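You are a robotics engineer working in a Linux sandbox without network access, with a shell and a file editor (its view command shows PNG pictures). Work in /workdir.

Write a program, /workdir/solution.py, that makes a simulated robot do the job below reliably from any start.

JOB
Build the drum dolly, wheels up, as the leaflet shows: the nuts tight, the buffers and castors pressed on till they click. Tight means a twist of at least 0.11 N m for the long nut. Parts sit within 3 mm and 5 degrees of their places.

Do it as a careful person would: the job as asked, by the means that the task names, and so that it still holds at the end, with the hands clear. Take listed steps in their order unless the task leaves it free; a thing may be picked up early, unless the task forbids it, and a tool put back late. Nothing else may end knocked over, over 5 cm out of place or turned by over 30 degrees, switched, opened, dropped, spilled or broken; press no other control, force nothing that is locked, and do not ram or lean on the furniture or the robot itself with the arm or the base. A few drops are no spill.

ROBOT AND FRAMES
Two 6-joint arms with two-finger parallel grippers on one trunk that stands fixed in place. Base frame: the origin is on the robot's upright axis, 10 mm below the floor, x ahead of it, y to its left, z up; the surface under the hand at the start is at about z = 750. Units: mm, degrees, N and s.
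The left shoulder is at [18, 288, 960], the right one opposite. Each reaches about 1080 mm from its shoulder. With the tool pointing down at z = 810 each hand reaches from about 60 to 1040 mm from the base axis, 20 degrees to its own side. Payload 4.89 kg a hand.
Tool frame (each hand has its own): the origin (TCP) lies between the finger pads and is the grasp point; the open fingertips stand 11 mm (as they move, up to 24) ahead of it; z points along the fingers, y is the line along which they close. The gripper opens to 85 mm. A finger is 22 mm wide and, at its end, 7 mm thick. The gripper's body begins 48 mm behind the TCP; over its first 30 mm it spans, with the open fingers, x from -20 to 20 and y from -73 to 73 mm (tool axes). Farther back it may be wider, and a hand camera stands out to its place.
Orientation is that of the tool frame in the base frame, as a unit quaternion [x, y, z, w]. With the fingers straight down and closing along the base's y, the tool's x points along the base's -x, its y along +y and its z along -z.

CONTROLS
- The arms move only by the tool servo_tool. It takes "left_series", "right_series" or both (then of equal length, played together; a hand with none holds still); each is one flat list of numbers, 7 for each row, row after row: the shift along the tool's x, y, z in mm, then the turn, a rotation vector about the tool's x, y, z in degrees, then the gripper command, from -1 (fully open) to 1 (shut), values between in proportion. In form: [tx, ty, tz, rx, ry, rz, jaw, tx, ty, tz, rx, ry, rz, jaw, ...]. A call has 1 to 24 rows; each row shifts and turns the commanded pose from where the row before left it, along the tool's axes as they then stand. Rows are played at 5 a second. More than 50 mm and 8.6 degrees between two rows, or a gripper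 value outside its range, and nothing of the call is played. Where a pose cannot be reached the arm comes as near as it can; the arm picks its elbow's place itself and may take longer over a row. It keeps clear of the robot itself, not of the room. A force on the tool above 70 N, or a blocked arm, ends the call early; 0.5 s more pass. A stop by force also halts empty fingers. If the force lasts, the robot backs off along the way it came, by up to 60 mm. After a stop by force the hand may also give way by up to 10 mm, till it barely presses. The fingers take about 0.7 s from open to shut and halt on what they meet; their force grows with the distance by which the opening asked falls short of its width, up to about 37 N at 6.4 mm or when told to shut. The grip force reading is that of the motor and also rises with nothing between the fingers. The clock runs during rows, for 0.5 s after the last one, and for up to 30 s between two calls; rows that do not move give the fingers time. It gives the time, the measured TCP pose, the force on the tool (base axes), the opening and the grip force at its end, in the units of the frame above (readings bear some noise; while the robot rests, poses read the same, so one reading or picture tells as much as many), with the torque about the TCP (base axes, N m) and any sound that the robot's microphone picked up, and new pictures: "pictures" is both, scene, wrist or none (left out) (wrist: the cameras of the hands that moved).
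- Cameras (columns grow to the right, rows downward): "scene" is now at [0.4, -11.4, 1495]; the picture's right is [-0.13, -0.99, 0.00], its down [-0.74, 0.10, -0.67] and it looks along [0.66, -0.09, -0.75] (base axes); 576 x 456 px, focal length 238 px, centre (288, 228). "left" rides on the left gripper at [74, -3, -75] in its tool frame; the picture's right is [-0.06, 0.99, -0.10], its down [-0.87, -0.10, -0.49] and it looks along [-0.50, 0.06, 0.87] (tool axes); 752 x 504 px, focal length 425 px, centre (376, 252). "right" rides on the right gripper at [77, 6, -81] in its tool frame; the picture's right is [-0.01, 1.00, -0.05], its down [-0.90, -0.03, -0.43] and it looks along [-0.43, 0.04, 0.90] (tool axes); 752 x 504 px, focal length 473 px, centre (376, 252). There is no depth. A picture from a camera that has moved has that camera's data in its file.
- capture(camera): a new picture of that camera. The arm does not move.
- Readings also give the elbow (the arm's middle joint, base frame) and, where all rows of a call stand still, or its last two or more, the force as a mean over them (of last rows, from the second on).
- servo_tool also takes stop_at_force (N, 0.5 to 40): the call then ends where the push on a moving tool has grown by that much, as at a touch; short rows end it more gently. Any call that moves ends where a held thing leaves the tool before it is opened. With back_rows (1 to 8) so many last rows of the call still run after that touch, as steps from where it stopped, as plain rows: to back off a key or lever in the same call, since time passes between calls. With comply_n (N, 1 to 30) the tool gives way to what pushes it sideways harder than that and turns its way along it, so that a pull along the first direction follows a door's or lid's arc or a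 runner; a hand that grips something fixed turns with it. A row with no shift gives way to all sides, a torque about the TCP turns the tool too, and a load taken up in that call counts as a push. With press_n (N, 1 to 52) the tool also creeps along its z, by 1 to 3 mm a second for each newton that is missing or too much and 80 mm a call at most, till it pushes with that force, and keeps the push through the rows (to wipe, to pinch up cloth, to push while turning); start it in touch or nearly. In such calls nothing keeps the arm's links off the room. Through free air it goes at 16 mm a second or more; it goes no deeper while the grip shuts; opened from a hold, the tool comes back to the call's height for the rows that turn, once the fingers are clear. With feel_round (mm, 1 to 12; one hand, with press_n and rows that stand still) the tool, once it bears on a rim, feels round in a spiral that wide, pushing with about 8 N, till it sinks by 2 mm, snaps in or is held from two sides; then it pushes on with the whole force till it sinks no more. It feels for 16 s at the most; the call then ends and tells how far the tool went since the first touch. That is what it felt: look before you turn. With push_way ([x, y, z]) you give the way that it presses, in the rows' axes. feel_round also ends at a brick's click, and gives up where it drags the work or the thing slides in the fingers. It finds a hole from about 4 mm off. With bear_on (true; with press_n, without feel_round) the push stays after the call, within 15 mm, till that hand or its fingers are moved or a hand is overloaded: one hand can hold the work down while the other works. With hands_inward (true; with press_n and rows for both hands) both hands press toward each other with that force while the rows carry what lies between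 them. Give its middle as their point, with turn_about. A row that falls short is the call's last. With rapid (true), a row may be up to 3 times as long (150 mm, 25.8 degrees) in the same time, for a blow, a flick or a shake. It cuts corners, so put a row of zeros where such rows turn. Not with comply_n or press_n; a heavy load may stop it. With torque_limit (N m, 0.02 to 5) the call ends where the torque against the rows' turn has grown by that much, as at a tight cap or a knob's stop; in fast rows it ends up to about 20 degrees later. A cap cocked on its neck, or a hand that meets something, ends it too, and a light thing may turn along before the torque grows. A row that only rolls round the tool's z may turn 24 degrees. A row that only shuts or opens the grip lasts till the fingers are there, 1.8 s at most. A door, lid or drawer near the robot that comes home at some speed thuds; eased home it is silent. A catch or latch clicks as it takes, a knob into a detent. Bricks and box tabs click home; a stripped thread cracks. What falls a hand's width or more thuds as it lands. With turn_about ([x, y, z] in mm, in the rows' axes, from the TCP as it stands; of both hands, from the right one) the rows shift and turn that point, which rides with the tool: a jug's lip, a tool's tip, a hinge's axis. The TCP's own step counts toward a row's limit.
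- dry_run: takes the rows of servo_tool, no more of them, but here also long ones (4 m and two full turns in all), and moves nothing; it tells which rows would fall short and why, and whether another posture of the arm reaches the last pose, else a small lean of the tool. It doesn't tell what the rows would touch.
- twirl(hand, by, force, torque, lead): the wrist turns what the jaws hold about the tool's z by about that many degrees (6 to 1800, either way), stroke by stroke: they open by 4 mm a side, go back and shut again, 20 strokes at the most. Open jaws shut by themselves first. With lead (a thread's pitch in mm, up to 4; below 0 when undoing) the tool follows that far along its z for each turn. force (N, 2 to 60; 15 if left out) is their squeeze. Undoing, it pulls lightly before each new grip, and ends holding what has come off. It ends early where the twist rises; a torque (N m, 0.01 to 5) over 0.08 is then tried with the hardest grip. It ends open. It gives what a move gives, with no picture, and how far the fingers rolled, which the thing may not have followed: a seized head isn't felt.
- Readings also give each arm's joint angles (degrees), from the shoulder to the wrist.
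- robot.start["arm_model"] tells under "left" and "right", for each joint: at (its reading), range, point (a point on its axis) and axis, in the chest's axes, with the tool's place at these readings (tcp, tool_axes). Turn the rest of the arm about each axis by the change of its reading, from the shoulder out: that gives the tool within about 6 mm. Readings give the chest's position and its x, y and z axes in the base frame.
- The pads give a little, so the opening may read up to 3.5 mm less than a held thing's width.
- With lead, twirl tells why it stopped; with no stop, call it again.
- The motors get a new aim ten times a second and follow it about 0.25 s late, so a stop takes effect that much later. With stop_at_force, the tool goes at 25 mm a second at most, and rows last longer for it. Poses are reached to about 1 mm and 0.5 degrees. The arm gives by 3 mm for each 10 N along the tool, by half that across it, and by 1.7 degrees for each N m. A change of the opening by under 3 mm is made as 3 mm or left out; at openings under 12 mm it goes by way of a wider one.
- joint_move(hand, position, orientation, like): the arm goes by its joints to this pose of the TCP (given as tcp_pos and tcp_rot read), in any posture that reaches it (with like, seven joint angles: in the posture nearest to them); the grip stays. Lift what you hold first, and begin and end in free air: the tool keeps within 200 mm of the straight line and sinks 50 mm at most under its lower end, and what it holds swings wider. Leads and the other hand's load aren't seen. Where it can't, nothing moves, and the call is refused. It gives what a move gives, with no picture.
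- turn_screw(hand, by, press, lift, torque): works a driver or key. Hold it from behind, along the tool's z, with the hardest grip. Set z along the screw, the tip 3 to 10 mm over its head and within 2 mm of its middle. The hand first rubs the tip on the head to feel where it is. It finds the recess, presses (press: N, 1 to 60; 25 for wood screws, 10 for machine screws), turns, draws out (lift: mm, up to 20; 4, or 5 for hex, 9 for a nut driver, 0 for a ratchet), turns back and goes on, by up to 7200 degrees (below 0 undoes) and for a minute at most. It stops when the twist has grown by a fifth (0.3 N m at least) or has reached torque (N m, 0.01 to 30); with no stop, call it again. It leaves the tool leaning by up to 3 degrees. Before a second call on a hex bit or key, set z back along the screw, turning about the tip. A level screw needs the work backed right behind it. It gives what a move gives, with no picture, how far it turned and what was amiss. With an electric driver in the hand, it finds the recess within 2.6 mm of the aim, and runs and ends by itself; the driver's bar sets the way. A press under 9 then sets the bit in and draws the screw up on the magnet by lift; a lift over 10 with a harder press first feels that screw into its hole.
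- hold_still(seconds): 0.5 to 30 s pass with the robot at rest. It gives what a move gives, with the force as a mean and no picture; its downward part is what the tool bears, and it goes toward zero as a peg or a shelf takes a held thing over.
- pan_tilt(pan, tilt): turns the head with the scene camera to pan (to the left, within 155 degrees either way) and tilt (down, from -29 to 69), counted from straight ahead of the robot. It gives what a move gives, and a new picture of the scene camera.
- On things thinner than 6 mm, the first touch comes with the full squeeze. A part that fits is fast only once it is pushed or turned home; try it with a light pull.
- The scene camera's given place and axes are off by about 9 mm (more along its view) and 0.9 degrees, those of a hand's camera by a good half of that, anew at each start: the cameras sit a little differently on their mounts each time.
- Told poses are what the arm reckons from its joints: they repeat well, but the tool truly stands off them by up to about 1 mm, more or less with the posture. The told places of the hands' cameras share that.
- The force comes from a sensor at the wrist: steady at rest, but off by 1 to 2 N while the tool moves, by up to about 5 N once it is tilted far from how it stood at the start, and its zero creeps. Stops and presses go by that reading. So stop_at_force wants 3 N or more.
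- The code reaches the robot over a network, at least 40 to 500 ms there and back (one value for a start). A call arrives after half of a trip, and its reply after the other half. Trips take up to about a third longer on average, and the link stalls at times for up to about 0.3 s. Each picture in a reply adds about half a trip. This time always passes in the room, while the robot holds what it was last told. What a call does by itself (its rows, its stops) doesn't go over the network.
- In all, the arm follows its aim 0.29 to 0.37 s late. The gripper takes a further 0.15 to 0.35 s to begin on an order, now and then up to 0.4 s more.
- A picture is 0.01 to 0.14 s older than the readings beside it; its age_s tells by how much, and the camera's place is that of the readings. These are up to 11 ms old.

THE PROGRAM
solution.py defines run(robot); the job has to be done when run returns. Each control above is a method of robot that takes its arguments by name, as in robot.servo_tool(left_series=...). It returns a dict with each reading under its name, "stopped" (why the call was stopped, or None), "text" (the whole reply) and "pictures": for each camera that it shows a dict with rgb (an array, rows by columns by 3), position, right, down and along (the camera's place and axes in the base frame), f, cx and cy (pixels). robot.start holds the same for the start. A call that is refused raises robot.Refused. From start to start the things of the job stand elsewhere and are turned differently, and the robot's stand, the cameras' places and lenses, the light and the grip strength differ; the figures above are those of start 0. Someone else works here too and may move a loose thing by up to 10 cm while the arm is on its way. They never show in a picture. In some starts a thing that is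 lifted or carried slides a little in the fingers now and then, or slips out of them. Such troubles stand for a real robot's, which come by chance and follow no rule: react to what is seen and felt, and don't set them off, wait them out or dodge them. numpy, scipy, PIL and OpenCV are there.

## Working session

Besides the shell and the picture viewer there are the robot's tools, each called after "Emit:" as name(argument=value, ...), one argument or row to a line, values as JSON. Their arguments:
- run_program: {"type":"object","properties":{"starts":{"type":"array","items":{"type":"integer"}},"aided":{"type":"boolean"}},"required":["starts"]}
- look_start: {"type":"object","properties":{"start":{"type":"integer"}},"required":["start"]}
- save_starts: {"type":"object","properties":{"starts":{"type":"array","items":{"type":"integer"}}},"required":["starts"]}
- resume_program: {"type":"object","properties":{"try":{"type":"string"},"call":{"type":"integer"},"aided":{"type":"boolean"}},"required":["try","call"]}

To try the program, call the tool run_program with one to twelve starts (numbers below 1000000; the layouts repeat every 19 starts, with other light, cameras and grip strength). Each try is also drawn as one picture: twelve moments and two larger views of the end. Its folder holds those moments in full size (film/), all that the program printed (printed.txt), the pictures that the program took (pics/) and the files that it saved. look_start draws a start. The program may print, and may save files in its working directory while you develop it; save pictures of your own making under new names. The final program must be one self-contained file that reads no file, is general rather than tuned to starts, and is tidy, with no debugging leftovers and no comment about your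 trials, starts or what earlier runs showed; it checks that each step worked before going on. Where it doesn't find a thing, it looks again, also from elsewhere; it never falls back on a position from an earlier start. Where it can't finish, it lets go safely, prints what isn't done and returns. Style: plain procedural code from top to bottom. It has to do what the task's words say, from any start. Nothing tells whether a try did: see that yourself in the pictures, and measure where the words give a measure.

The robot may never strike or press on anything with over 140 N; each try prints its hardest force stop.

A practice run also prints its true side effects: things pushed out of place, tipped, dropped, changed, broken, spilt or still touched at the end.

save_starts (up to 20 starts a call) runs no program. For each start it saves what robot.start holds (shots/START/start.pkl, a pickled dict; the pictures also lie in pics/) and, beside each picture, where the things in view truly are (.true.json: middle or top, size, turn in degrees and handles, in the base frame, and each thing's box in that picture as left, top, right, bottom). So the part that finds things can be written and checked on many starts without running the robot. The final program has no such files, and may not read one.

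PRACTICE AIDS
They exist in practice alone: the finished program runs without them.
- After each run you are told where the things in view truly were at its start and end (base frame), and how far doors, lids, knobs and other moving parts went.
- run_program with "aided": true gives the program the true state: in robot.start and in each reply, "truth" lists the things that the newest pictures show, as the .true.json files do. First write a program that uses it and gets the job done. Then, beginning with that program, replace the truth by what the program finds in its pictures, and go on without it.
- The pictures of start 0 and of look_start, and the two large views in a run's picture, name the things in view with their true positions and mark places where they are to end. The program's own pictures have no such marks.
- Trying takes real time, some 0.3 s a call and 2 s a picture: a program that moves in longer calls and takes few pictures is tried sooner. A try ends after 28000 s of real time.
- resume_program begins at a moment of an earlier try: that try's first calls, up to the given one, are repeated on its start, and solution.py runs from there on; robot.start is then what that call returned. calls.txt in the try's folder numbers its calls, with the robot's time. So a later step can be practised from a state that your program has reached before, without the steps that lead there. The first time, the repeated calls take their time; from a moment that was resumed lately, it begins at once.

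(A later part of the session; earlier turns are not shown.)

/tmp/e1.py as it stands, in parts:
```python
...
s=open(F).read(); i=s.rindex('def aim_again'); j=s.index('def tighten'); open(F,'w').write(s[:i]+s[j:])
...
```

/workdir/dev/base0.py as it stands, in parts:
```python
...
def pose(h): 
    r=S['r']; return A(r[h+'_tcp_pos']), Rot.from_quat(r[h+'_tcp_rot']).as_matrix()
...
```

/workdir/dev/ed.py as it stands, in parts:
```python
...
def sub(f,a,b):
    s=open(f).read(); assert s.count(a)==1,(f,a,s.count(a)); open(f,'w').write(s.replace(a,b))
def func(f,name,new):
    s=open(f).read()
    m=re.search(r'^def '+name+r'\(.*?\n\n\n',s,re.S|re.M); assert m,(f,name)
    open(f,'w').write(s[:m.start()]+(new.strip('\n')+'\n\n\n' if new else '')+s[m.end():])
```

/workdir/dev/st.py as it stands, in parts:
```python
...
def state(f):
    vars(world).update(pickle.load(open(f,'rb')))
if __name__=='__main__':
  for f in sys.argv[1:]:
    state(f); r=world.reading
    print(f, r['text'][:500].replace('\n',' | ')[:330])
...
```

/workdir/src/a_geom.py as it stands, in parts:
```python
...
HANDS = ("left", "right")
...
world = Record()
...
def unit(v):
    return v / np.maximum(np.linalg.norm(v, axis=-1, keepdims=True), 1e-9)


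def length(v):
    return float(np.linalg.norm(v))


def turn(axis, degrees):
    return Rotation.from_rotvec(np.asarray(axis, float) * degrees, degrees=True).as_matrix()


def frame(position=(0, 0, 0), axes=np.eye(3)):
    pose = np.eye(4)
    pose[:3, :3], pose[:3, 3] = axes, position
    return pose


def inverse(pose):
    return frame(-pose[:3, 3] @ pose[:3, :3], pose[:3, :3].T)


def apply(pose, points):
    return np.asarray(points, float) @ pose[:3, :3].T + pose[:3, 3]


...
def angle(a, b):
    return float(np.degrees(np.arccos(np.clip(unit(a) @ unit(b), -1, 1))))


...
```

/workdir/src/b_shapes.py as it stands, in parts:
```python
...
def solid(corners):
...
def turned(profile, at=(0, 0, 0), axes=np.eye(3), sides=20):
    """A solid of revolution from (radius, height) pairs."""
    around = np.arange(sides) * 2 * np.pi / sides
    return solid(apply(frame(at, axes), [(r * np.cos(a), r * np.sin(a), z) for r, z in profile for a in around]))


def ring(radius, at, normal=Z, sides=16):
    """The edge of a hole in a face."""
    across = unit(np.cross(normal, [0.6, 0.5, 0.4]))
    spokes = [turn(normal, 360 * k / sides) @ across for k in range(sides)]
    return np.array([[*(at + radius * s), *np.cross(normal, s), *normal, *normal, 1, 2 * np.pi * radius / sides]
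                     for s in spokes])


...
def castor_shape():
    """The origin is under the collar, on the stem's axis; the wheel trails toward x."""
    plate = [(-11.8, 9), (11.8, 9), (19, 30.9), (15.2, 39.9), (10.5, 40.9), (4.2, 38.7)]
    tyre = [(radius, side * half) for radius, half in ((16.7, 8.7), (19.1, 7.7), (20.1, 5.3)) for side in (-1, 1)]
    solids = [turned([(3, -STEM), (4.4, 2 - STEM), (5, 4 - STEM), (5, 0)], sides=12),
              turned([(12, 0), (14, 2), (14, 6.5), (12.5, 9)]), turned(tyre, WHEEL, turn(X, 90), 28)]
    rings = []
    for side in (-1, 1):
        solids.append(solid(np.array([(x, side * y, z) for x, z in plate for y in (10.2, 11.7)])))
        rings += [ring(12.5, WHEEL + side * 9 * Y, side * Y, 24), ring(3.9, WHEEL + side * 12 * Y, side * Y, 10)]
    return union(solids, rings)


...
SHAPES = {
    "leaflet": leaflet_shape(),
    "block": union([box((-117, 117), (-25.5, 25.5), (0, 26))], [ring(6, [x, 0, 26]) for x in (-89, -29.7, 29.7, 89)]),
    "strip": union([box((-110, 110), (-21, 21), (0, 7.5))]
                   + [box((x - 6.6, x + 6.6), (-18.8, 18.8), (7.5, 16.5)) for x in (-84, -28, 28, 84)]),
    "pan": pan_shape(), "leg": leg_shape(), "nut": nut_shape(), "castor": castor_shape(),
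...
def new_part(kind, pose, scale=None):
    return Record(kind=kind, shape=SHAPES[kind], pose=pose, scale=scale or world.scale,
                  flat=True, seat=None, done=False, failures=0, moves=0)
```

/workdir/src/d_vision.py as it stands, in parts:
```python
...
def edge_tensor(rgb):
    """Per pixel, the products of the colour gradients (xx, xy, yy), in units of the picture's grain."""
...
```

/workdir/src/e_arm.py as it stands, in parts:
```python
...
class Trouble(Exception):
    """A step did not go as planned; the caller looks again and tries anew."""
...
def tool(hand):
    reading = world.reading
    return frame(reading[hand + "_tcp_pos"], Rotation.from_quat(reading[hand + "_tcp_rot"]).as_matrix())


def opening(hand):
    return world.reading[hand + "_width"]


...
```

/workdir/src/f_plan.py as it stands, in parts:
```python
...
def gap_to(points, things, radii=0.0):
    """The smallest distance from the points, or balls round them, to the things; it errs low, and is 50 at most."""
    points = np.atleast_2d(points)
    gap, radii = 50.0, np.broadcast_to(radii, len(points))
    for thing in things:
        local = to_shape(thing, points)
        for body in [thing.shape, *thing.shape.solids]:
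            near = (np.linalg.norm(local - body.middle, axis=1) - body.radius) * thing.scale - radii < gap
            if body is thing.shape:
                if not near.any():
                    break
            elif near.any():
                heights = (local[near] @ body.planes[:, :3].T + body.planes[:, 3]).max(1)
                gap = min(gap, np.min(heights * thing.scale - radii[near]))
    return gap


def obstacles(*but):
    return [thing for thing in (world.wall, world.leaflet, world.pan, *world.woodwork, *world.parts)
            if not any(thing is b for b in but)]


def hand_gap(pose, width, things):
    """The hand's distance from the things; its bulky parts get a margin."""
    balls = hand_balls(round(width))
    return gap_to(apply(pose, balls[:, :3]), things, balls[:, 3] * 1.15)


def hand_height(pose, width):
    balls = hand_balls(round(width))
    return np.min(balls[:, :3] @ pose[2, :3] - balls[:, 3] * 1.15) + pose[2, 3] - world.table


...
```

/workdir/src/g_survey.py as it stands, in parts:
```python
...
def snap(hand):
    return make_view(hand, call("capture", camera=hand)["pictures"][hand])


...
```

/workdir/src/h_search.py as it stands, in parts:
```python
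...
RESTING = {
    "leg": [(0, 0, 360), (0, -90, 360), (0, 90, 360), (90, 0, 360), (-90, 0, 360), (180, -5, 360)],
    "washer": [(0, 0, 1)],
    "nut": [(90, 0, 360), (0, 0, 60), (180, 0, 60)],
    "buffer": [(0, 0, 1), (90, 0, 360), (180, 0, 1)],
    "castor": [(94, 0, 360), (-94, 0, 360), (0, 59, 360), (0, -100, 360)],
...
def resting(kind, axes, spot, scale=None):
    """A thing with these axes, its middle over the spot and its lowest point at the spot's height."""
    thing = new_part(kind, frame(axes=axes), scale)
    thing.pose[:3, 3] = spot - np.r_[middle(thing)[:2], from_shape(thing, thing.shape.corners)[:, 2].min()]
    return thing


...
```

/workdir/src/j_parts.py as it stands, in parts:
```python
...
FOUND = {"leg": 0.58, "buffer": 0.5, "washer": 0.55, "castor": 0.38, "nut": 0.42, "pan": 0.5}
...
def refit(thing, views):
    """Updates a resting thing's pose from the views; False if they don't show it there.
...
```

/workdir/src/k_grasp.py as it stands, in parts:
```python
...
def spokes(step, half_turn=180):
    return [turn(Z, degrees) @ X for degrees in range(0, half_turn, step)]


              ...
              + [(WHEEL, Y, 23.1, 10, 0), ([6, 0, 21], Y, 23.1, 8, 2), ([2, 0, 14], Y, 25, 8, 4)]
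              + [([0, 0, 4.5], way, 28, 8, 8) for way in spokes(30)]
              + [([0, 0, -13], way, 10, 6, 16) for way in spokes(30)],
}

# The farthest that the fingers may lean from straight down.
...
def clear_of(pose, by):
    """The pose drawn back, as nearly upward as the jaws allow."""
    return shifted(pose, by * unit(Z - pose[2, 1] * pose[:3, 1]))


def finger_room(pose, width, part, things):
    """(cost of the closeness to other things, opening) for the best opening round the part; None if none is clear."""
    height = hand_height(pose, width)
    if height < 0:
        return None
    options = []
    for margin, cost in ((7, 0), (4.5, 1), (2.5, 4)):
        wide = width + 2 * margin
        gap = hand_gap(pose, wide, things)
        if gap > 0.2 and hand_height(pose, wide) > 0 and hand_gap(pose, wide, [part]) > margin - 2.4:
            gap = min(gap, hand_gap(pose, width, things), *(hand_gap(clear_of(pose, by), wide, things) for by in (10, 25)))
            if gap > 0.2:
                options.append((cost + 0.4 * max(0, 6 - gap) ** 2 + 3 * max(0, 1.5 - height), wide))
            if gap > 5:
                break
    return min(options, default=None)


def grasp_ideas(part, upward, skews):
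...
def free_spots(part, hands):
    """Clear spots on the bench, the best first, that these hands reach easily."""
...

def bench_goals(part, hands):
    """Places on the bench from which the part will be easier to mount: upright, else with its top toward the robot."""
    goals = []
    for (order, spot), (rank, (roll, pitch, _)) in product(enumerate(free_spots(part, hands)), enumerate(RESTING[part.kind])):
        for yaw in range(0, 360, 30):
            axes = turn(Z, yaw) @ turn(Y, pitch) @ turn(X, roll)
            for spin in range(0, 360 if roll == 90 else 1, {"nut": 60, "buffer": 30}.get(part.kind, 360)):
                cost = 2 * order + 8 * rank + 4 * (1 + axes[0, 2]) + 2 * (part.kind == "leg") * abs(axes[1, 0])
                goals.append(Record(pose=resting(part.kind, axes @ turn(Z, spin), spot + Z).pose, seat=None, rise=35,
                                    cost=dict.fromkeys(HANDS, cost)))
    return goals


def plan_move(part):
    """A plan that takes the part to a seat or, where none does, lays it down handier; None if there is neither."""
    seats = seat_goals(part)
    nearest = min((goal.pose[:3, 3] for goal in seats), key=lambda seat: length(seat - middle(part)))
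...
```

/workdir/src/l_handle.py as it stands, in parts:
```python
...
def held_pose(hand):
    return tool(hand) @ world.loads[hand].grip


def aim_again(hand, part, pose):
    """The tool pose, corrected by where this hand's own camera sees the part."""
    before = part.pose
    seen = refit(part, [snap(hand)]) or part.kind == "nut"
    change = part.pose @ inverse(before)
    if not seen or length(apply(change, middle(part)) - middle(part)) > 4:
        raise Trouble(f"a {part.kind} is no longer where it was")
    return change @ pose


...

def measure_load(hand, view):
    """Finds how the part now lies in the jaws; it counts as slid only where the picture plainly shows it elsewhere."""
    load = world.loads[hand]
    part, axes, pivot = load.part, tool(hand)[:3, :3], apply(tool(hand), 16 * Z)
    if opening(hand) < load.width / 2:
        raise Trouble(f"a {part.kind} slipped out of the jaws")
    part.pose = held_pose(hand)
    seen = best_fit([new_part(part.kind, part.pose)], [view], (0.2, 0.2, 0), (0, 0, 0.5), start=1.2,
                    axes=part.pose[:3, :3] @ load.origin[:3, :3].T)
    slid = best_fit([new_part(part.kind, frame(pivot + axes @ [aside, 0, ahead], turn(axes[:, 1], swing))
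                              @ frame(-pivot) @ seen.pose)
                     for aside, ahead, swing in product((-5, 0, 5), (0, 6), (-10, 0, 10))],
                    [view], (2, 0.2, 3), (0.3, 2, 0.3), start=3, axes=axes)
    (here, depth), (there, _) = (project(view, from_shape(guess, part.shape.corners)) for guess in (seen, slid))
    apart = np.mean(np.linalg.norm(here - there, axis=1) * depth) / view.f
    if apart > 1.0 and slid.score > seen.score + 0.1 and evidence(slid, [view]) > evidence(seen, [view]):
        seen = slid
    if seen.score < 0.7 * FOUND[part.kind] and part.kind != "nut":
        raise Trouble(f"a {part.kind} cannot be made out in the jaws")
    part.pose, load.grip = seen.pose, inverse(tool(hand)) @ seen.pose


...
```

View /tmp/m.png

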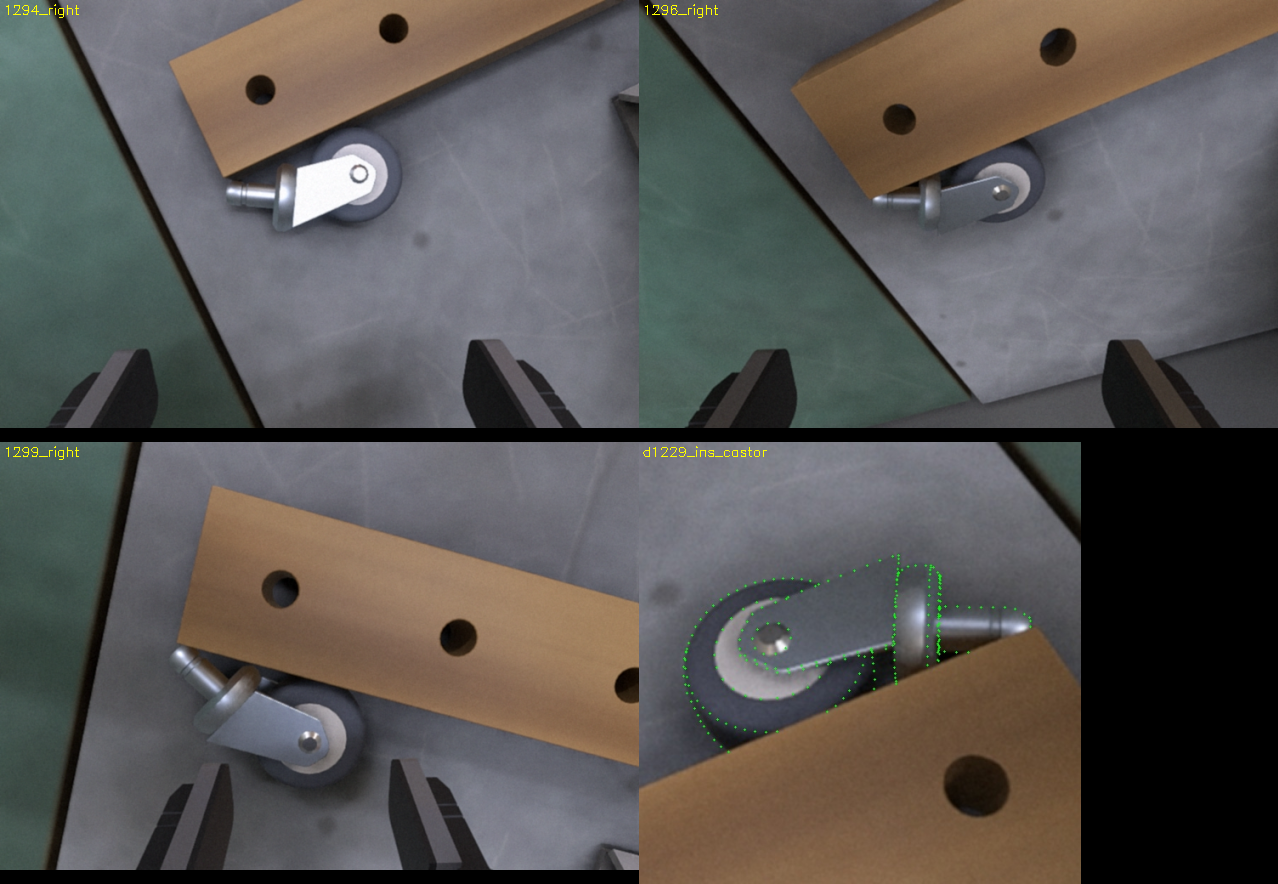

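View /workdir/runs/019_start6/film.png

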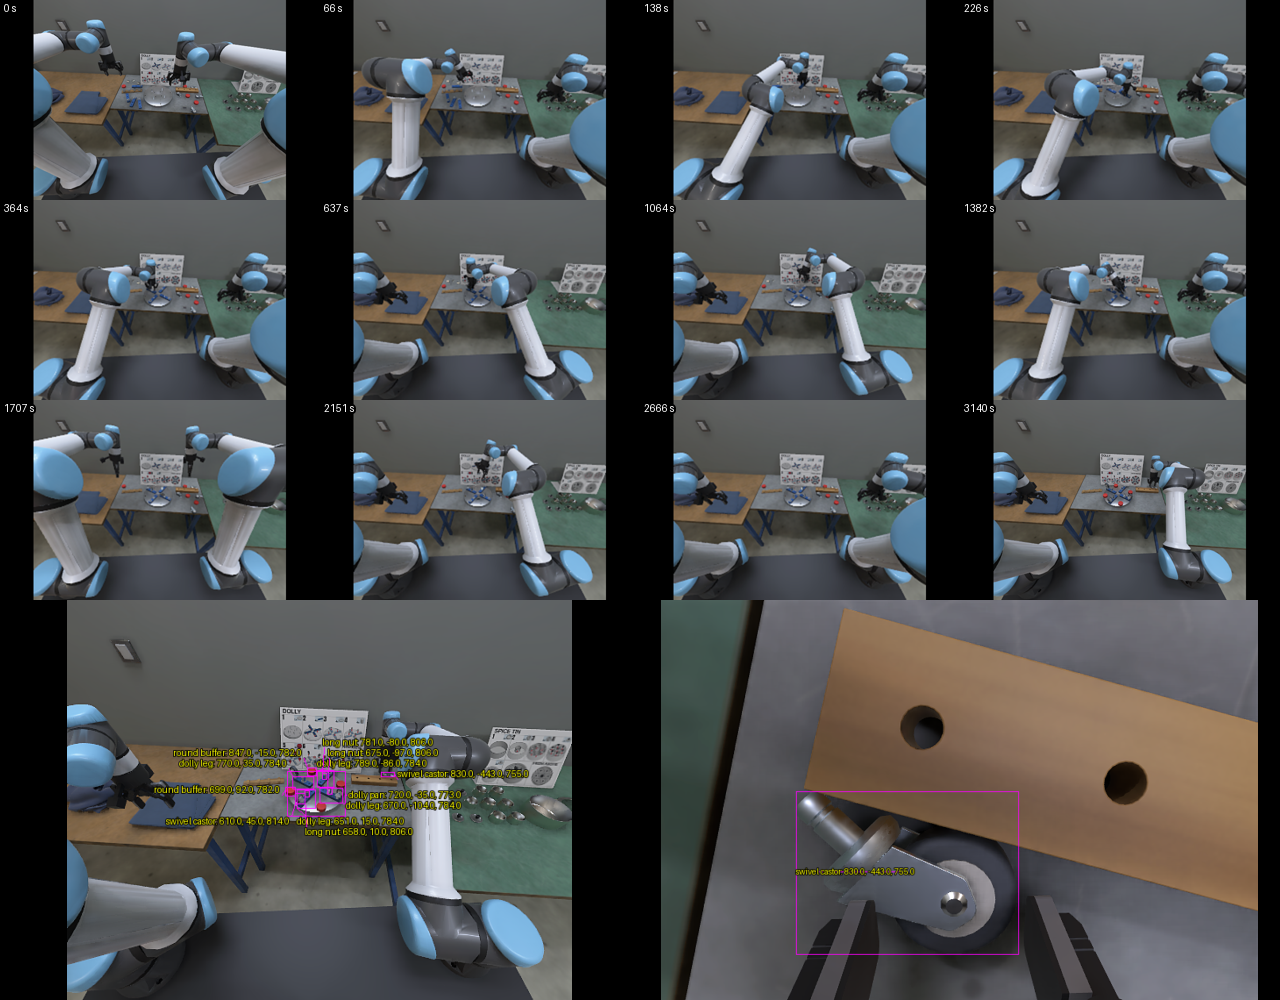

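```bash
cd /workdir && cat > /tmp/e4.py <<'E'
import sys; sys.path.insert(0,'dev')
from ed import *
F='src/b_shapes.py'
func(F,'union','''
def union(solids, rings=(), fillers=()):
    """Fillers close hollows that can be seen through but that no finger fits into."""
    corners = np.vstack([s.corners for s in solids])
    middle = (corners.min(0) + corners.max(0)) / 2
    return Record(solids=solids, bulk=[*solids, *fillers], edges=np.vstack([s.edges for s in solids] + list(rings)),
                  corners=corners, middle=middle, radius=np.linalg.norm(corners - middle, axis=1).max())
''')
sub(F,"    return union(solids, rings)\n","    return union(solids, rings, [solid(np.vstack([plate.corners for plate in solids[-2:]]))])\n")
sub(F,"    plate = [(-11.8, 9)","    fork = [(-11.8, 9)")
sub(F,"for x, z in plate for y","for x, z in fork for y")
sub('src/f_plan.py',"for body in [thing.shape, *thing.shape.solids]:","for body in [thing.shape, *thing.shape.bulk]:")
F='src/k_grasp.py'
sub(F,'''              + [([0, 0, 4.5], way, 28, 8, 8) for way in spokes(30)]
''','''              + [([0, 0, 4.5], way, 28, 8, 8) for way in spokes(30)]
              + [([5.3, 0, 25.5], turn(Y, 36.7) @ Z, 61, 10, 9), ([16, 0, 27], Z, 54, 10, 9),
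                 ([7.9, 0, 17], turn(Y, 12) @ Z, 75, 10, 11)]
''')
func(F,'finger_room','''
def finger_room(pose, width, part, things):
    """(cost of the closeness to other things, opening) for the best opening round the part; None if none is clear."""
    height = hand_height(pose, width)
    if height < 0:
        return None
    options, way_in = [], [clear_of(pose, by) for by in (10, 25)]
    for margin, cost in ((7, 0), (4.5, 1), (2.5, 5)):
        wide = width + 2 * margin
        gap = hand_gap(pose, wide, things) if wide < 85.5 and hand_height(pose, wide) > 0 else 0
        if gap > 0.2 and all(hand_gap(p, wide, [part]) > max(1.8, margin - 2.4) for p in [pose, *way_in]):
            gap = min(gap, hand_gap(pose, width, things), *(hand_gap(p, wide, things) for p in way_in))
            if gap > 0.2:
                options.append((cost + 0.4 * max(0, 6 - gap) ** 2 + 3 * max(0, 1.5 - height), wide))
            if gap > 5:
                break
    return min(options, default=None)
''')
func(F,'bench_goals','''
def bench_goals(part, hands):
    """Places on the bench from which the part will be easier to mount: upright, else with its top toward the robot.

    Where the fingers stand out below it, it is let go just above the bench.
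    """
    goals = []
    for (order, spot), (rank, (roll, pitch, _)) in product(enumerate(free_spots(part, hands)), enumerate(RESTING[part.kind])):
        spins = range(0, 360 if roll == 90 else 1, {"nut": 30, "buffer": 30}.get(part.kind, 360))
        for yaw, spin, lift in product(range(0, 360, 30), spins, (1, 6)):
            axes = turn(Z, yaw) @ turn(Y, pitch) @ turn(X, roll)
            cost = 2 * order + 10 * rank + lift - 1 + 4 * (1 + axes[0, 2]) + 2 * (part.kind == "leg") * abs(axes[1, 0])
            goals.append(Record(pose=resting(part.kind, axes @ turn(Z, spin), spot + lift * Z).pose, seat=None, rise=35,
                                cost=dict.fromkeys(HANDS, cost)))
    return goals
''')
F='src/l_handle.py'
func(F,'measure_load','''
def slid_guess(part, view, jaws, way):
    """The held part as it best fits the view if it slid along `way` between the pads, and swung about them."""
    way, pivot = unit(way - (way @ jaws[:3, 1]) * jaws[:3, 1]), apply(jaws, 16 * Z)
    guesses = [new_part(part.kind, frame(pivot + by * way, turn(jaws[:3, 1], swing)) @ frame(-pivot) @ part.pose)
               for by, swing in product((1, 5, 9), (-12, 0, 12))]
    return best_fit(guesses, [view], (0.2, 0.2, 3), (0.3, 2, 0.3), start=3,
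                    axes=np.c_[np.cross(jaws[:3, 1], way), jaws[:3, 1], way])


def measure_load(hand, view):
    """Finds how the part now lies in the jaws; it counts as slid only where the picture plainly shows it elsewhere."""
    load = world.loads[hand]
    part = load.part
    if opening(hand) < load.width / 2:
        raise Trouble(f"a {part.kind} slipped out of the jaws")
    part.pose = held_pose(hand)
    lain = part.pose[:3, :3] @ load.origin[:3, :3].T
    seen = best_fit([new_part(part.kind, part.pose)], [view], (0.2, 0.2, 0), (0, 0, 0.5), start=1.2, axes=lain)
    if seen.score < FOUND[part.kind] + 0.06:
        sight = middle(part) - view.pose[:3, 3]
        slid = [slid_guess(seen, view, tool(hand), down) for down in (-lain[:, 2], -Z) if angle(down, sight) > 22]
        seen = max([seen] + [guess for guess in slid if guess.score > seen.score + 0.15], key=lambda guess: guess.score)
    if seen.score < 0.7 * FOUND[part.kind]:
        raise Trouble(f"a {part.kind} cannot be made out in the jaws")
    part.pose, load.grip = seen.pose, inverse(tool(hand)) @ seen.pose
''')
sub(F,'''    seen = refit(part, [snap(hand)]) or part.kind == "nut"''','''    seen = refit(part, [snap(hand)])''')
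sub('dev/st.py',"    vars(world).update(pickle.load(open(f,'rb')))","""    vars(world).update(pickle.load(open(f,'rb')))
    for t in obstacles()+[world.bench]:
        if t.kind in SHAPES: t.shape=SHAPES[t.kind]
        else: t.shape.bulk=t.shape.solids""")
E
python /tmp/e4.py; cat > dev/ml.py <<'E'
from st import *
if os.environ.get('CH'): SHAPES['nut']=union([turned([(8.9,-14),(9.8,-13.1),(9.8,13.1),(8.9,14)],sides=6)],[ring(4.2,-14*Z,-Z)])
log=[]; _bf=best_fit
def best_fit(*a,**k): r=_bf(*a,**k); log.append(r); return r
import collections; D=collections.defaultdict(list)
for f in sorted(glob.glob('../runs/%s_*/w*_load.pkl'%sys.argv[1])):
    state(f); v=world.dv; h=v.hand; l=world.loads[h]; p=l.part; g=l.grip; del log[:]
    if sys.argv[2:] and p.kind not in sys.argv[2:]: continue
    v.tensor=edge_tensor(v.rgb); p0=held_pose(h)
    try: measure_load(h,v)
    except Trouble as e: print(f,e,[round(x.score,2) for x in log]); continue
    T=[t for t in world.dt if p.kind in t['name'] and length(middle(p)-t['centre'])<25]
    d=middle(p)-T[0]['centre'] if T else np.zeros(3); mv=apply(l.grip,p.shape.middle)-apply(g,p.shape.middle)
    if T and length(d)<4: D[p.kind].append([log[0].score,length(d[:2]),length((apply(p0,p.shape.middle*p.scale)-T[0]['centre'])[:2]),abs(d[2])])
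    if len(log)>1 or length(d)>2: print(f[12:-9],p.kind,[round(float(x.score),2) for x in log],'moved',mv.round(1),'tilt %.0f'%angle(p.pose[:3,2],Z),'err',d.round(1),T[0]['tilt'] if T else '?')
for k,v in D.items(): print(k,np.percentile(v,[5,50,95],axis=0).T.tolist().__repr__()[:0],np.percentile(v,[5,50,95],axis=0).T.round(2).tolist())
E
cd dev; export OMP_NUM_THREADS=1 OPENBLAS_NUM_THREADS=1; python ml.py 019 > /tmp/a.txt & CH=1 python ml.py 019 nut > /tmp/b.txt; wait; cat /tmp/a.txt; echo; cat /tmp/b.txt
```

```text
Traceback (most recent call last):
  File "/workdir/dev/ml.py", line 14, in <module>
    if T and length(d)<4: D[p.kind].append([log[0].score,length(d[:2]),length((apply(p0,p.shape.middle*p.scale)-T[0]['centre'])[:2]),abs(d[2])])
                                            ~~~^^^
IndexError: list index out of range
Traceback (most recent call last):
  File "/workdir/dev/ml.py", line 14, in <module>
    if T and length(d)<4: D[p.kind].append([log[0].score,length(d[:2]),length((apply(p0,p.shape.middle*p.scale)-T[0]['centre'])[:2]),abs(d[2])])
                                            ~~~^^^
IndexError: list index out of range
```

```bash
cd /workdir/dev; sed -i 's/^import collections;/import st; st.best_fit=best_fit\nimport collections;/' ml.py; export OMP_NUM_THREADS=1 OPENBLAS_NUM_THREADS=1; python ml.py 019 > /tmp/a.txt & CH=1 python ml.py 019 nut > /tmp/b.txt; wait; cat /tmp/a.txt; echo; cat /tmp/b.txt
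```

```text
start0/w0256 nut [0.97] moved [-0.  0.  0.] tilt 0 err [-1.2 -1.3 -8.8] 10
start1/w0643 castor [0.43, 0.53] moved [-0.1 -0.1  0.1] tilt 0 err [1.3 0.8 1.3] 0
start10/w0245 nut [0.21, 0.96] moved [-2.1 -0.1 -1.5] tilt 0 err [ 0.5 -0.1 -9.5] 1
start11/w0779 nut [0.25, 0.96] moved [-2.4 -0.1 -1.7] tilt 0 err [  0.8   0.3 -10.2] 1
start11/w1003 nut [0.83] moved [ 0.  0. -0.] tilt 0 err [ -3.1   0.3 -10.8] 9
start13/w0196 leg [0.53, 0.83, 0.83] moved [0.3 0.9 4.3] tilt 2 err [-1.  -0.2  0.6] 2
start13/w0538 nut [0.8] moved [-0.  -0.2 -0. ] tilt 0 err [ -2.9  -0.4 -10.7] 14
start13/w0857 castor [0.36, 0.51] moved [-0.1  0.   0.1] tilt 0 err [-0.1  0.4  0.8] 3
start4/w0139 leg [0.6, 0.79, 0.79] moved [0.6 0.4 1.9] tilt 3 err [0.5 1.  0.3] 3
start4/w0390 nut [0.31, 0.42] moved [-0.  0.  0.] tilt 0 err [-0.2 -0.1  1.7] 0
start5/w0161 washer [0.59, 0.65, 0.65] moved [0.6 0.4 0. ] tilt 0 err [-0.5  0.6 -0.8] 0
start5/w0487 buffer [0.48, 0.53, 0.53] moved [0.2 0.2 0. ] tilt 0 err [-1.7  0.4 -0.3] 0
start5/w0520 buffer [0.48, 0.55, 0.55] moved [-0.2  0.4  0. ] tilt 0 err [0. 0. 0.] ?
start5/w0555 buffer [0.52, 0.56, 0.56] moved [-0.1  0.2  0. ] tilt 0 err [0. 0. 0.] ?
start5/w0588 buffer [0.53, 0.57, 0.57] moved [-0.6  0.2  0. ] tilt 0 err [-0.1  0.3 -0.5] 0
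start5/w0696 castor [0.44, 0.53] moved [-0.1  0.   0.1] tilt 0 err [-0.7 -0.2  1.3] 1
start7/w0991 castor [0.41, 0.56] moved [ 1.4 -0.3  0.9] tilt 6 err [0.9 2.1 4.1] 7
start8/w0462 nut [0.83] moved [-0.  -0.2  0.1] tilt 0 err [-2.2 -1.  -8.9] 2
start9/w0698 castor [0.44, 0.55] moved [-0.  -0.2  0. ] tilt 0 err [-0.5 -0.8  0.6] 1
leg  [[0.66, 0.81, 0.88], [0.15, 0.6, 1.14], [0.17, 0.55, 1.17], [0.08, 0.43, 0.85]]
washer  [[0.63, 0.71, 0.8], [0.16, 0.46, 0.89], [0.17, 0.43, 1.04], [0.06, 0.4, 0.87]]
nut  [[0.55, 0.73, 0.82], [0.18, 0.63, 1.36], [0.19, 0.58, 1.4], [0.08, 0.41, 1.43]]
buffer  [[0.52, 0.62, 0.76], [0.2, 0.42, 1.2], [0.16, 0.47, 1.23], [0.04, 0.38, 0.92]]
castor  [[0.42, 0.54, 0.66], [0.22, 0.52, 1.13], [0.19, 0.51, 1.13], [0.13, 0.48, 1.35]]

start0/w0256 nut [0.69] moved [ 0.  0. -0.] tilt 0 err [-1.3 -1.2 -8.8] 10
start10/w0245 nut [0.25, 0.62] moved [-0.3 -0.1 -2.3] tilt 5 err [-0.4 -0.4 -7.8] 1
start11/w0779 nut [0.23, 0.63] moved [-0.5 -0.1 -2.8] tilt 4 err [ 0.  -0.1 -8.2] 1
start11/w1003 nut [0.56] moved [ 0.  0. -0.] tilt 0 err [ -3.1   0.3 -10.8] 9
start12/w0391 nut [0.69] moved [-0.3 -0.7 -0.2] tilt 0 err [-1.4  0.7  1.4] 0
start13/w0538 nut [0.6] moved [ 0.  -0.1 -0. ] tilt 0 err [ -2.9  -0.3 -10.6] 14
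start4/w0390 nut [0.39, 0.44] moved [-0.1  0.1  0. ] tilt 0 err [-0.1 -0.   1.7] 0
start8/w0462 nut [0.61] moved [ 0.  -0.3 -0. ] tilt 0 err [-2.2 -1.1 -8.8] 2
nut  [[0.59, 0.75, 0.82], [0.17, 0.62, 1.36], [0.19, 0.58, 1.4], [0.08, 0.44, 1.54]]
```

```bash
cd /workdir; for d in runs/019_*; do grep -A1 " stock " $d/printed.txt | grep -A1 "': [1-4]" | sed "s/np.float64//g; s/ | buffer[^|]*//g; s/ | castor[^|]*//g" | cut -c1-330 | sed "s|^|${d:9} |"; done; grep -h " stock " runs/019_*/printed.txt | sed "s/np.float64//g" | cut -d'}' -f2 | sort | uniq -c | sort -n | grep -v "block', (0.[789].*strip', (0.[6789]" | head -20
```

```text
start11 #342 t736 stock {'leg': 0, 'washer': 0, 'nut': 1, 'buffer': 0, 'castor': 0} [('strip', (0.72)), ('block', (0.71))]
start11      buffer [ 634. -259.  751.] 0.78| buffer [819. 216. 750.] 0.79| castor [ 915. -326.  754.] 0.56| castor [ 739. -213.  755.] 0.56 | nut [859. 312. 749.] 0.54 | nut [685. 388. 749.] 0.62| nut [ 623. -397.  749.] 0.53
start11 --
start11 #464 t1000 stock {'leg': 0, 'washer': 0, 'nut': 2, 'buffer': 0, 'castor': 0} [('strip', (0.72)), ('block', (0.71))]
start11      buffer [ 634. -259.  750.] 0.78| buffer [819. 216. 750.] 0.80| castor [ 915. -326.  754.] 0.56| castor [ 739. -213.  754.] 0.54 | nut [859. 312. 749.] 0.51 | nut [685. 388. 749.] 0.62
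start6 #626 t1595 stock {'leg': 0, 'washer': 0, 'nut': 1, 'buffer': 0, 'castor': 0} [('block', (0.86)), ('strip', (0.74))]
start6      buffer [ 863. -347.  751.] 0.77| buffer [ 620. -408.  752.] 0.81| castor [ 727. -256.  755.] 0.48| castor [ 695. -459.  755.] 0.55| nut [979. 252. 750.] 0.63
start6 --
start6 #760 t1853 stock {'leg': 0, 'washer': 0, 'nut': 1, 'buffer': 0, 'castor': 0} [('block', (0.85)), ('strip', (0.74))]
start6      buffer [ 863. -347.  751.] 0.77| buffer [ 620. -408.  752.] 0.78| castor [ 531. -355.  755.] 0.57| castor [ 694. -459.  754.] 0.56| nut [697. -66. 797.] 0.48 ASKEW
start8 #343 t733 stock {'leg': 0, 'washer': 0, 'nut': 1, 'buffer': 0, 'castor': 0} [('block', (0.84)), ('strip', (0.75))]
start8      buffer [1037.  284.  751.] 0.70| buffer [ 672. -302.  751.] 0.78| castor [ 719. -196.  754.] 0.53| castor [ 565. -394.  754.] 0.56 | nut [995. 229. 750.] 0.61| nut [ 632. -398.  750.] 0.58 | nut [712. 415. 750.] 0.66
start8 --
start8 #894 t2606 stock {'leg': 0, 'washer': 0, 'nut': 1, 'buffer': 0, 'castor': 0} [('block', (0.83)), ('strip', (0.75))]
start8      buffer [1037.  284.  751.] 0.77| buffer [932. 261. 751.] 0.79| castor [ 719. -196.  754.] 0.53| castor [ 565. -394.  754.] 0.56
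start8 --
start8 #993 t2809 stock {'leg': 0, 'washer': 0, 'nut': 1, 'buffer': 0, 'castor': 0} [('block', (0.78)), ('strip', (0.76))]
start8      buffer [931. 261. 751.] 0.80| buffer [1037.  284.  751.] 0.78| castor [ 719. -196.  754.] 0.54| castor [ 565. -394.  754.] 0.56
start8 --
start8 #1094 t3033 stock {'leg': 0, 'washer': 0, 'nut': 1, 'buffer': 0, 'castor': 0} [('block', (0.85)), ('strip', (0.72))]
start8      buffer [1037.  284.  751.] 0.73| buffer [ 672. -302.  751.] 0.77| castor [ 660. -184.  754.] 0.57| castor [ 565. -394.  754.] 0.54
      1  [('block', (0.67)), ('strip', (0.6))]
      1  [('block', (0.78)), ('strip', (0.49))]
      1  [('block', (0.79)), ('strip', (0.54))]
      1  [('block', (0.81)), ('strip', (0.56))]
      1  [('block', (0.83)), ('strip', (0.52))]
      1  [('block', (0.85)), ('strip', (0.55))]
      1  [('block', (0.85)), ('strip', (0.56))]
      1  [('block', (0.86)), ('strip', (0.52))]
      1  [('block', (0.87)), ('strip', (0.57))]
      1  [('block', (0.88)), ('strip', (0.56))]
      1  [('block', (0.9)), ('strip', (0.54))]
      1  [('strip', (0.73)), ('block', (0.67))]
      1  [('strip', (0.74)), ('block', (0.71))]
      1  [('strip', (0.75)), ('block', (0.7))]
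      1  [('strip', (0.76)), ('block', (0.72))]
      1  [('strip', (0.77)), ('block', (0.67))]
      1  [('strip', (0.78)), ('block', (0.67))]
      1  [('strip', (0.78)), ('block', (0.7))]
      1  [('strip', (0.79)), ('block', (0.74))]
      1  [('strip', (0.81)), ('block', (0.78))]
```

```bash
cd /workdir && wc -l src/*.py && cat src/a_geom.py src/b_shapes.py src/c_things.py
```

```text
   84 src/a_geom.py
  124 src/b_shapes.py
   12 src/c_things.py
  158 src/d_vision.py
  120 src/e_arm.py
  174 src/f_plan.py
  106 src/g_survey.py
   95 src/h_search.py
  162 src/i_bench.py
  243 src/j_parts.py
  210 src/k_grasp.py
  240 src/l_handle.py
  114 src/m_run.py
 1842 total
"""Builds the drum dolly: legs, washers, long nuts, buffers and castors, in the leaflet's order.

Things are found by fitting edge models to the pictures of the hand cameras. Poses are 4 x 4
matrices in the base frame; units are mm, degrees and N.
"""
from functools import lru_cache
from itertools import product
from types import SimpleNamespace as Record

import cv2
import numpy as np
from numpy.lib.stride_tricks import sliding_window_view
from scipy.optimize import least_squares
from scipy.spatial import ConvexHull
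from scipy.spatial.transform import Rotation

HANDS = ("left", "right")
SIDE = {"left": 1, "right": -1}
OTHER = {"left": "right", "right": "left"}
X, Y, Z = np.eye(3)

# All that the program has learnt about the robot and the bench.
world = Record()


# ---------------------------------------------------------------- geometry

def unit(v):
    return v / np.maximum(np.linalg.norm(v, axis=-1, keepdims=True), 1e-9)


def length(v):
    return float(np.linalg.norm(v))


def turn(axis, degrees):
    return Rotation.from_rotvec(np.asarray(axis, float) * degrees, degrees=True).as_matrix()


def frame(position=(0, 0, 0), axes=np.eye(3)):
    pose = np.eye(4)
    pose[:3, :3], pose[:3, 3] = axes, position
    return pose


def inverse(pose):
    return frame(-pose[:3, 3] @ pose[:3, :3], pose[:3, :3].T)


def apply(pose, points):
    return np.asarray(points, float) @ pose[:3, :3].T + pose[:3, 3]


def shifted(pose, by):
    return frame(pose[:3, 3] + by, pose[:3, :3])


def turn_between(a, b):
    """Rotation vector, in a's axes, that takes a's orientation to b's."""
    return Rotation.from_matrix(a[:3, :3].T @ b[:3, :3]).as_rotvec(degrees=True)


def angle(a, b):
    return float(np.degrees(np.arccos(np.clip(unit(a) @ unit(b), -1, 1))))


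def aligning(a, b):
    """The smallest rotation that takes direction a to direction b."""
    return turn(unit(np.cross(a, b)), angle(a, b))


def heading(v):
    return float(np.degrees(np.arctan2(v[1], v[0])))


def wrap(degrees, period=360):
    return (degrees + period / 2) % period - period / 2


def pointing(yaw=0, pitch=0, roll=0):
    """Tool axes: fingers down, the camera facing `yaw`, the fingers leaning that way by `pitch`."""
    return turn(Z, yaw) @ turn(Y, -pitch) @ turn(X, roll) @ np.diag([-1.0, 1, -1])


# ---------------------------------------------------------------- shapes
# A shape is a union of convex solids. Its edge table has one row per piece of edge:
# point, direction, the normals of the two faces, whether it is a crease, and its length.

def solid(corners):
    hull = ConvexHull(corners)
    rows = []
    for face, (triangle, neighbours) in enumerate(zip(hull.simplices, hull.neighbors)):
        for k, other in enumerate(neighbours):
            n1, n2 = hull.equations[face, :3], hull.equations[other, :3]
            if other < face or n1 @ n2 > 0.9999:
                continue
            a, b = corners[triangle[k - 1]], corners[triangle[k - 2]]
            span = length(b - a)
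            count = int(np.ceil(span / (2.5 + span / 40)))
            for t in (np.arange(count) + 0.5) / count:
                rows.append([*(a + t * (b - a)), *(b - a) / span, *n1, *n2, n1 @ n2 < 0.75, span / count])
    middle = (corners.min(0) + corners.max(0)) / 2
    return Record(edges=np.array(rows), planes=np.unique(hull.equations.round(4), axis=0), corners=corners,
                  middle=middle, radius=np.linalg.norm(corners - middle, axis=1).max())


def box(xs, ys, zs):
    return solid(np.array(list(product(xs, ys, zs)), float))


def turned(profile, at=(0, 0, 0), axes=np.eye(3), sides=20):
    """A solid of revolution from (radius, height) pairs."""
    around = np.arange(sides) * 2 * np.pi / sides
    return solid(apply(frame(at, axes), [(r * np.cos(a), r * np.sin(a), z) for r, z in profile for a in around]))


def ring(radius, at, normal=Z, sides=16):
    """The edge of a hole in a face."""
    across = unit(np.cross(normal, [0.6, 0.5, 0.4]))
    spokes = [turn(normal, 360 * k / sides) @ across for k in range(sides)]
    return np.array([[*(at + radius * s), *np.cross(normal, s), *normal, *normal, 1, 2 * np.pi * radius / sides]
                     for s in spokes])


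def union(solids, rings=(), fillers=()):
    """Fillers close hollows that can be seen through but that no finger fits into."""
    corners = np.vstack([s.corners for s in solids])
    middle = (corners.min(0) + corners.max(0)) / 2
    return Record(solids=solids, bulk=[*solids, *fillers], edges=np.vstack([s.edges for s in solids] + list(rings)),
                  corners=corners, middle=middle, radius=np.linalg.norm(corners - middle, axis=1).max())


FINGER = union([solid(np.array([(x, y, z) for x in (-12, 12) for y, z in ((-1, 1), (8, 1), (14, -8), (15, -38), (-1, -38))],
                               float)), box((-20, 20), (-2, 36), (-70, -36))])


# The kit's proportions. All its parts share one scale, which is measured on the pan.
PAN_TOP, STUD_TOP, PIN_TOP, RIM_PIN_TOP = 28.0, 60.0, 40.0, 41.0
LEG_TOP, SOCKET_TOP, SOCKET_AT = 16.3, 24.0, 48.0
WASHER_TOP, NUT_HALF, BUFFER_TOP, STEM = 3.0, 14.0, 20.5, 19.6
WHEEL = np.array([11.5, 0, 33.9])


def on_pan(radius, degrees, height=0.0):
    return turn(Z, degrees) @ [radius, 0, height]


def pan_shape():
    solids = [turned([(140.5, 0), (139, PAN_TOP - 1.8), (131, PAN_TOP)], sides=90)]
    for quarter in range(0, 360, 90):
        for radius, top, bevel, at in ((3.9, STUD_TOP, 0.8, on_pan(72, quarter + 45)),
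                                       (3.0, PIN_TOP, 1.3, on_pan(40, quarter + 45)),
                                       (3.9, RIM_PIN_TOP, 1.5, on_pan(122.2, quarter))):
            solids.append(turned([(radius, PAN_TOP), (radius, top - bevel), (radius - bevel, top)], at, sides=12))
    return union(solids)


def leg_shape():
    """The origin is under the stud's hole; x points to the socket."""
    return union([box((-45.6, 63.6), (-12.8, 12.8), (0, LEG_TOP)),
                  turned([(11.7, LEG_TOP), (11.7, SOCKET_TOP)], (SOCKET_AT, 0, 0))],
                 [ring(3.6, [-32, 0, LEG_TOP]), ring(4.6, [0, 0, LEG_TOP]), ring(5.4, [SOCKET_AT, 0, SOCKET_TOP]),
                  ring(3.6, [-32, 0, 0], -Z), ring(4.6, [0, 0, 0], -Z)])


def nut_shape():
    """The origin is its middle; only the lower end is open."""
    return union([turned([(9.8, 0.8 - NUT_HALF), (9.8, NUT_HALF - 0.8)], sides=6)], [ring(4.2, -NUT_HALF * Z, -Z)])


def castor_shape():
    """The origin is under the collar, on the stem's axis; the wheel trails toward x."""
    fork = [(-11.8, 9), (11.8, 9), (19, 30.9), (15.2, 39.9), (10.5, 40.9), (4.2, 38.7)]
    tyre = [(radius, side * half) for radius, half in ((16.7, 8.7), (19.1, 7.7), (20.1, 5.3)) for side in (-1, 1)]
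    solids = [turned([(3, -STEM), (4.4, 2 - STEM), (5, 4 - STEM), (5, 0)], sides=12),
              turned([(12, 0), (14, 2), (14, 6.5), (12.5, 9)]), turned(tyre, WHEEL, turn(X, 90), 28)]
    rings = []
    for side in (-1, 1):
        solids.append(solid(np.array([(x, side * y, z) for x, z in fork for y in (10.2, 11.7)])))
        rings += [ring(12.5, WHEEL + side * 9 * Y, side * Y, 24), ring(3.9, WHEEL + side * 12 * Y, side * Y, 10)]
    return union(solids, rings, [solid(np.vstack([plate.corners for plate in solids[-2:]]))])


def leaflet_shape():
    """It leans back from the origin; its printed rules count as edges."""
    slope, face = np.array([0.485, 0, 1]), unit(np.array([-1, 0, 0.485]))
    rules = [[*(slope * h + y * Y), *unit(slope), *face, *face, 1, 8] for y in (-99, 0, 99) for h in range(14, 240, 8)]
    rules += [[*(slope * 126 + y * Y), *Y, *face, *face, 1, 8] for y in range(-196, 197, 8)]
    side = [(2, 0), (2, 4), (131, 270), (140, 270), (160, 4), (160, 0)]
    return union([solid(np.array([(x, y, z) for x, z in side for y in (-205, 205)], float))], [np.array(rules)])


SHAPES = {
    "leaflet": leaflet_shape(),
    "block": union([box((-117, 117), (-25.5, 25.5), (0, 26))], [ring(6, [x, 0, 26]) for x in (-89, -29.7, 29.7, 89)]),
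    "strip": union([box((-110, 110), (-21, 21), (0, 7.5))]
                   + [box((x - 6.6, x + 6.6), (-18.8, 18.8), (7.5, 16.5)) for x in (-84, -28, 28, 84)]),
    "pan": pan_shape(), "leg": leg_shape(), "nut": nut_shape(), "castor": castor_shape(),
    "washer": union([turned([(13.1, 0), (13.1, WASHER_TOP)])], [ring(4.7, WASHER_TOP * Z)]),
    "buffer": union([turned([(21.3, 0), (22, 15.7), (21, 19.2), (10, BUFFER_TOP)], sides=32)], [ring(4.5, 0 * Z, -Z)]),
}


def new_part(kind, pose, scale=None):
    return Record(kind=kind, shape=SHAPES[kind], pose=pose, scale=scale or world.scale,
                  flat=True, seat=None, done=False, failures=0, moves=0)


def to_shape(thing, points):
    return (points - thing.pose[:3, 3]) @ thing.pose[:3, :3] / thing.scale


def from_shape(thing, points):
    return apply(thing.pose, np.asarray(points, float) * thing.scale)


def middle(thing):
    return from_shape(thing, thing.shape.middle)
```

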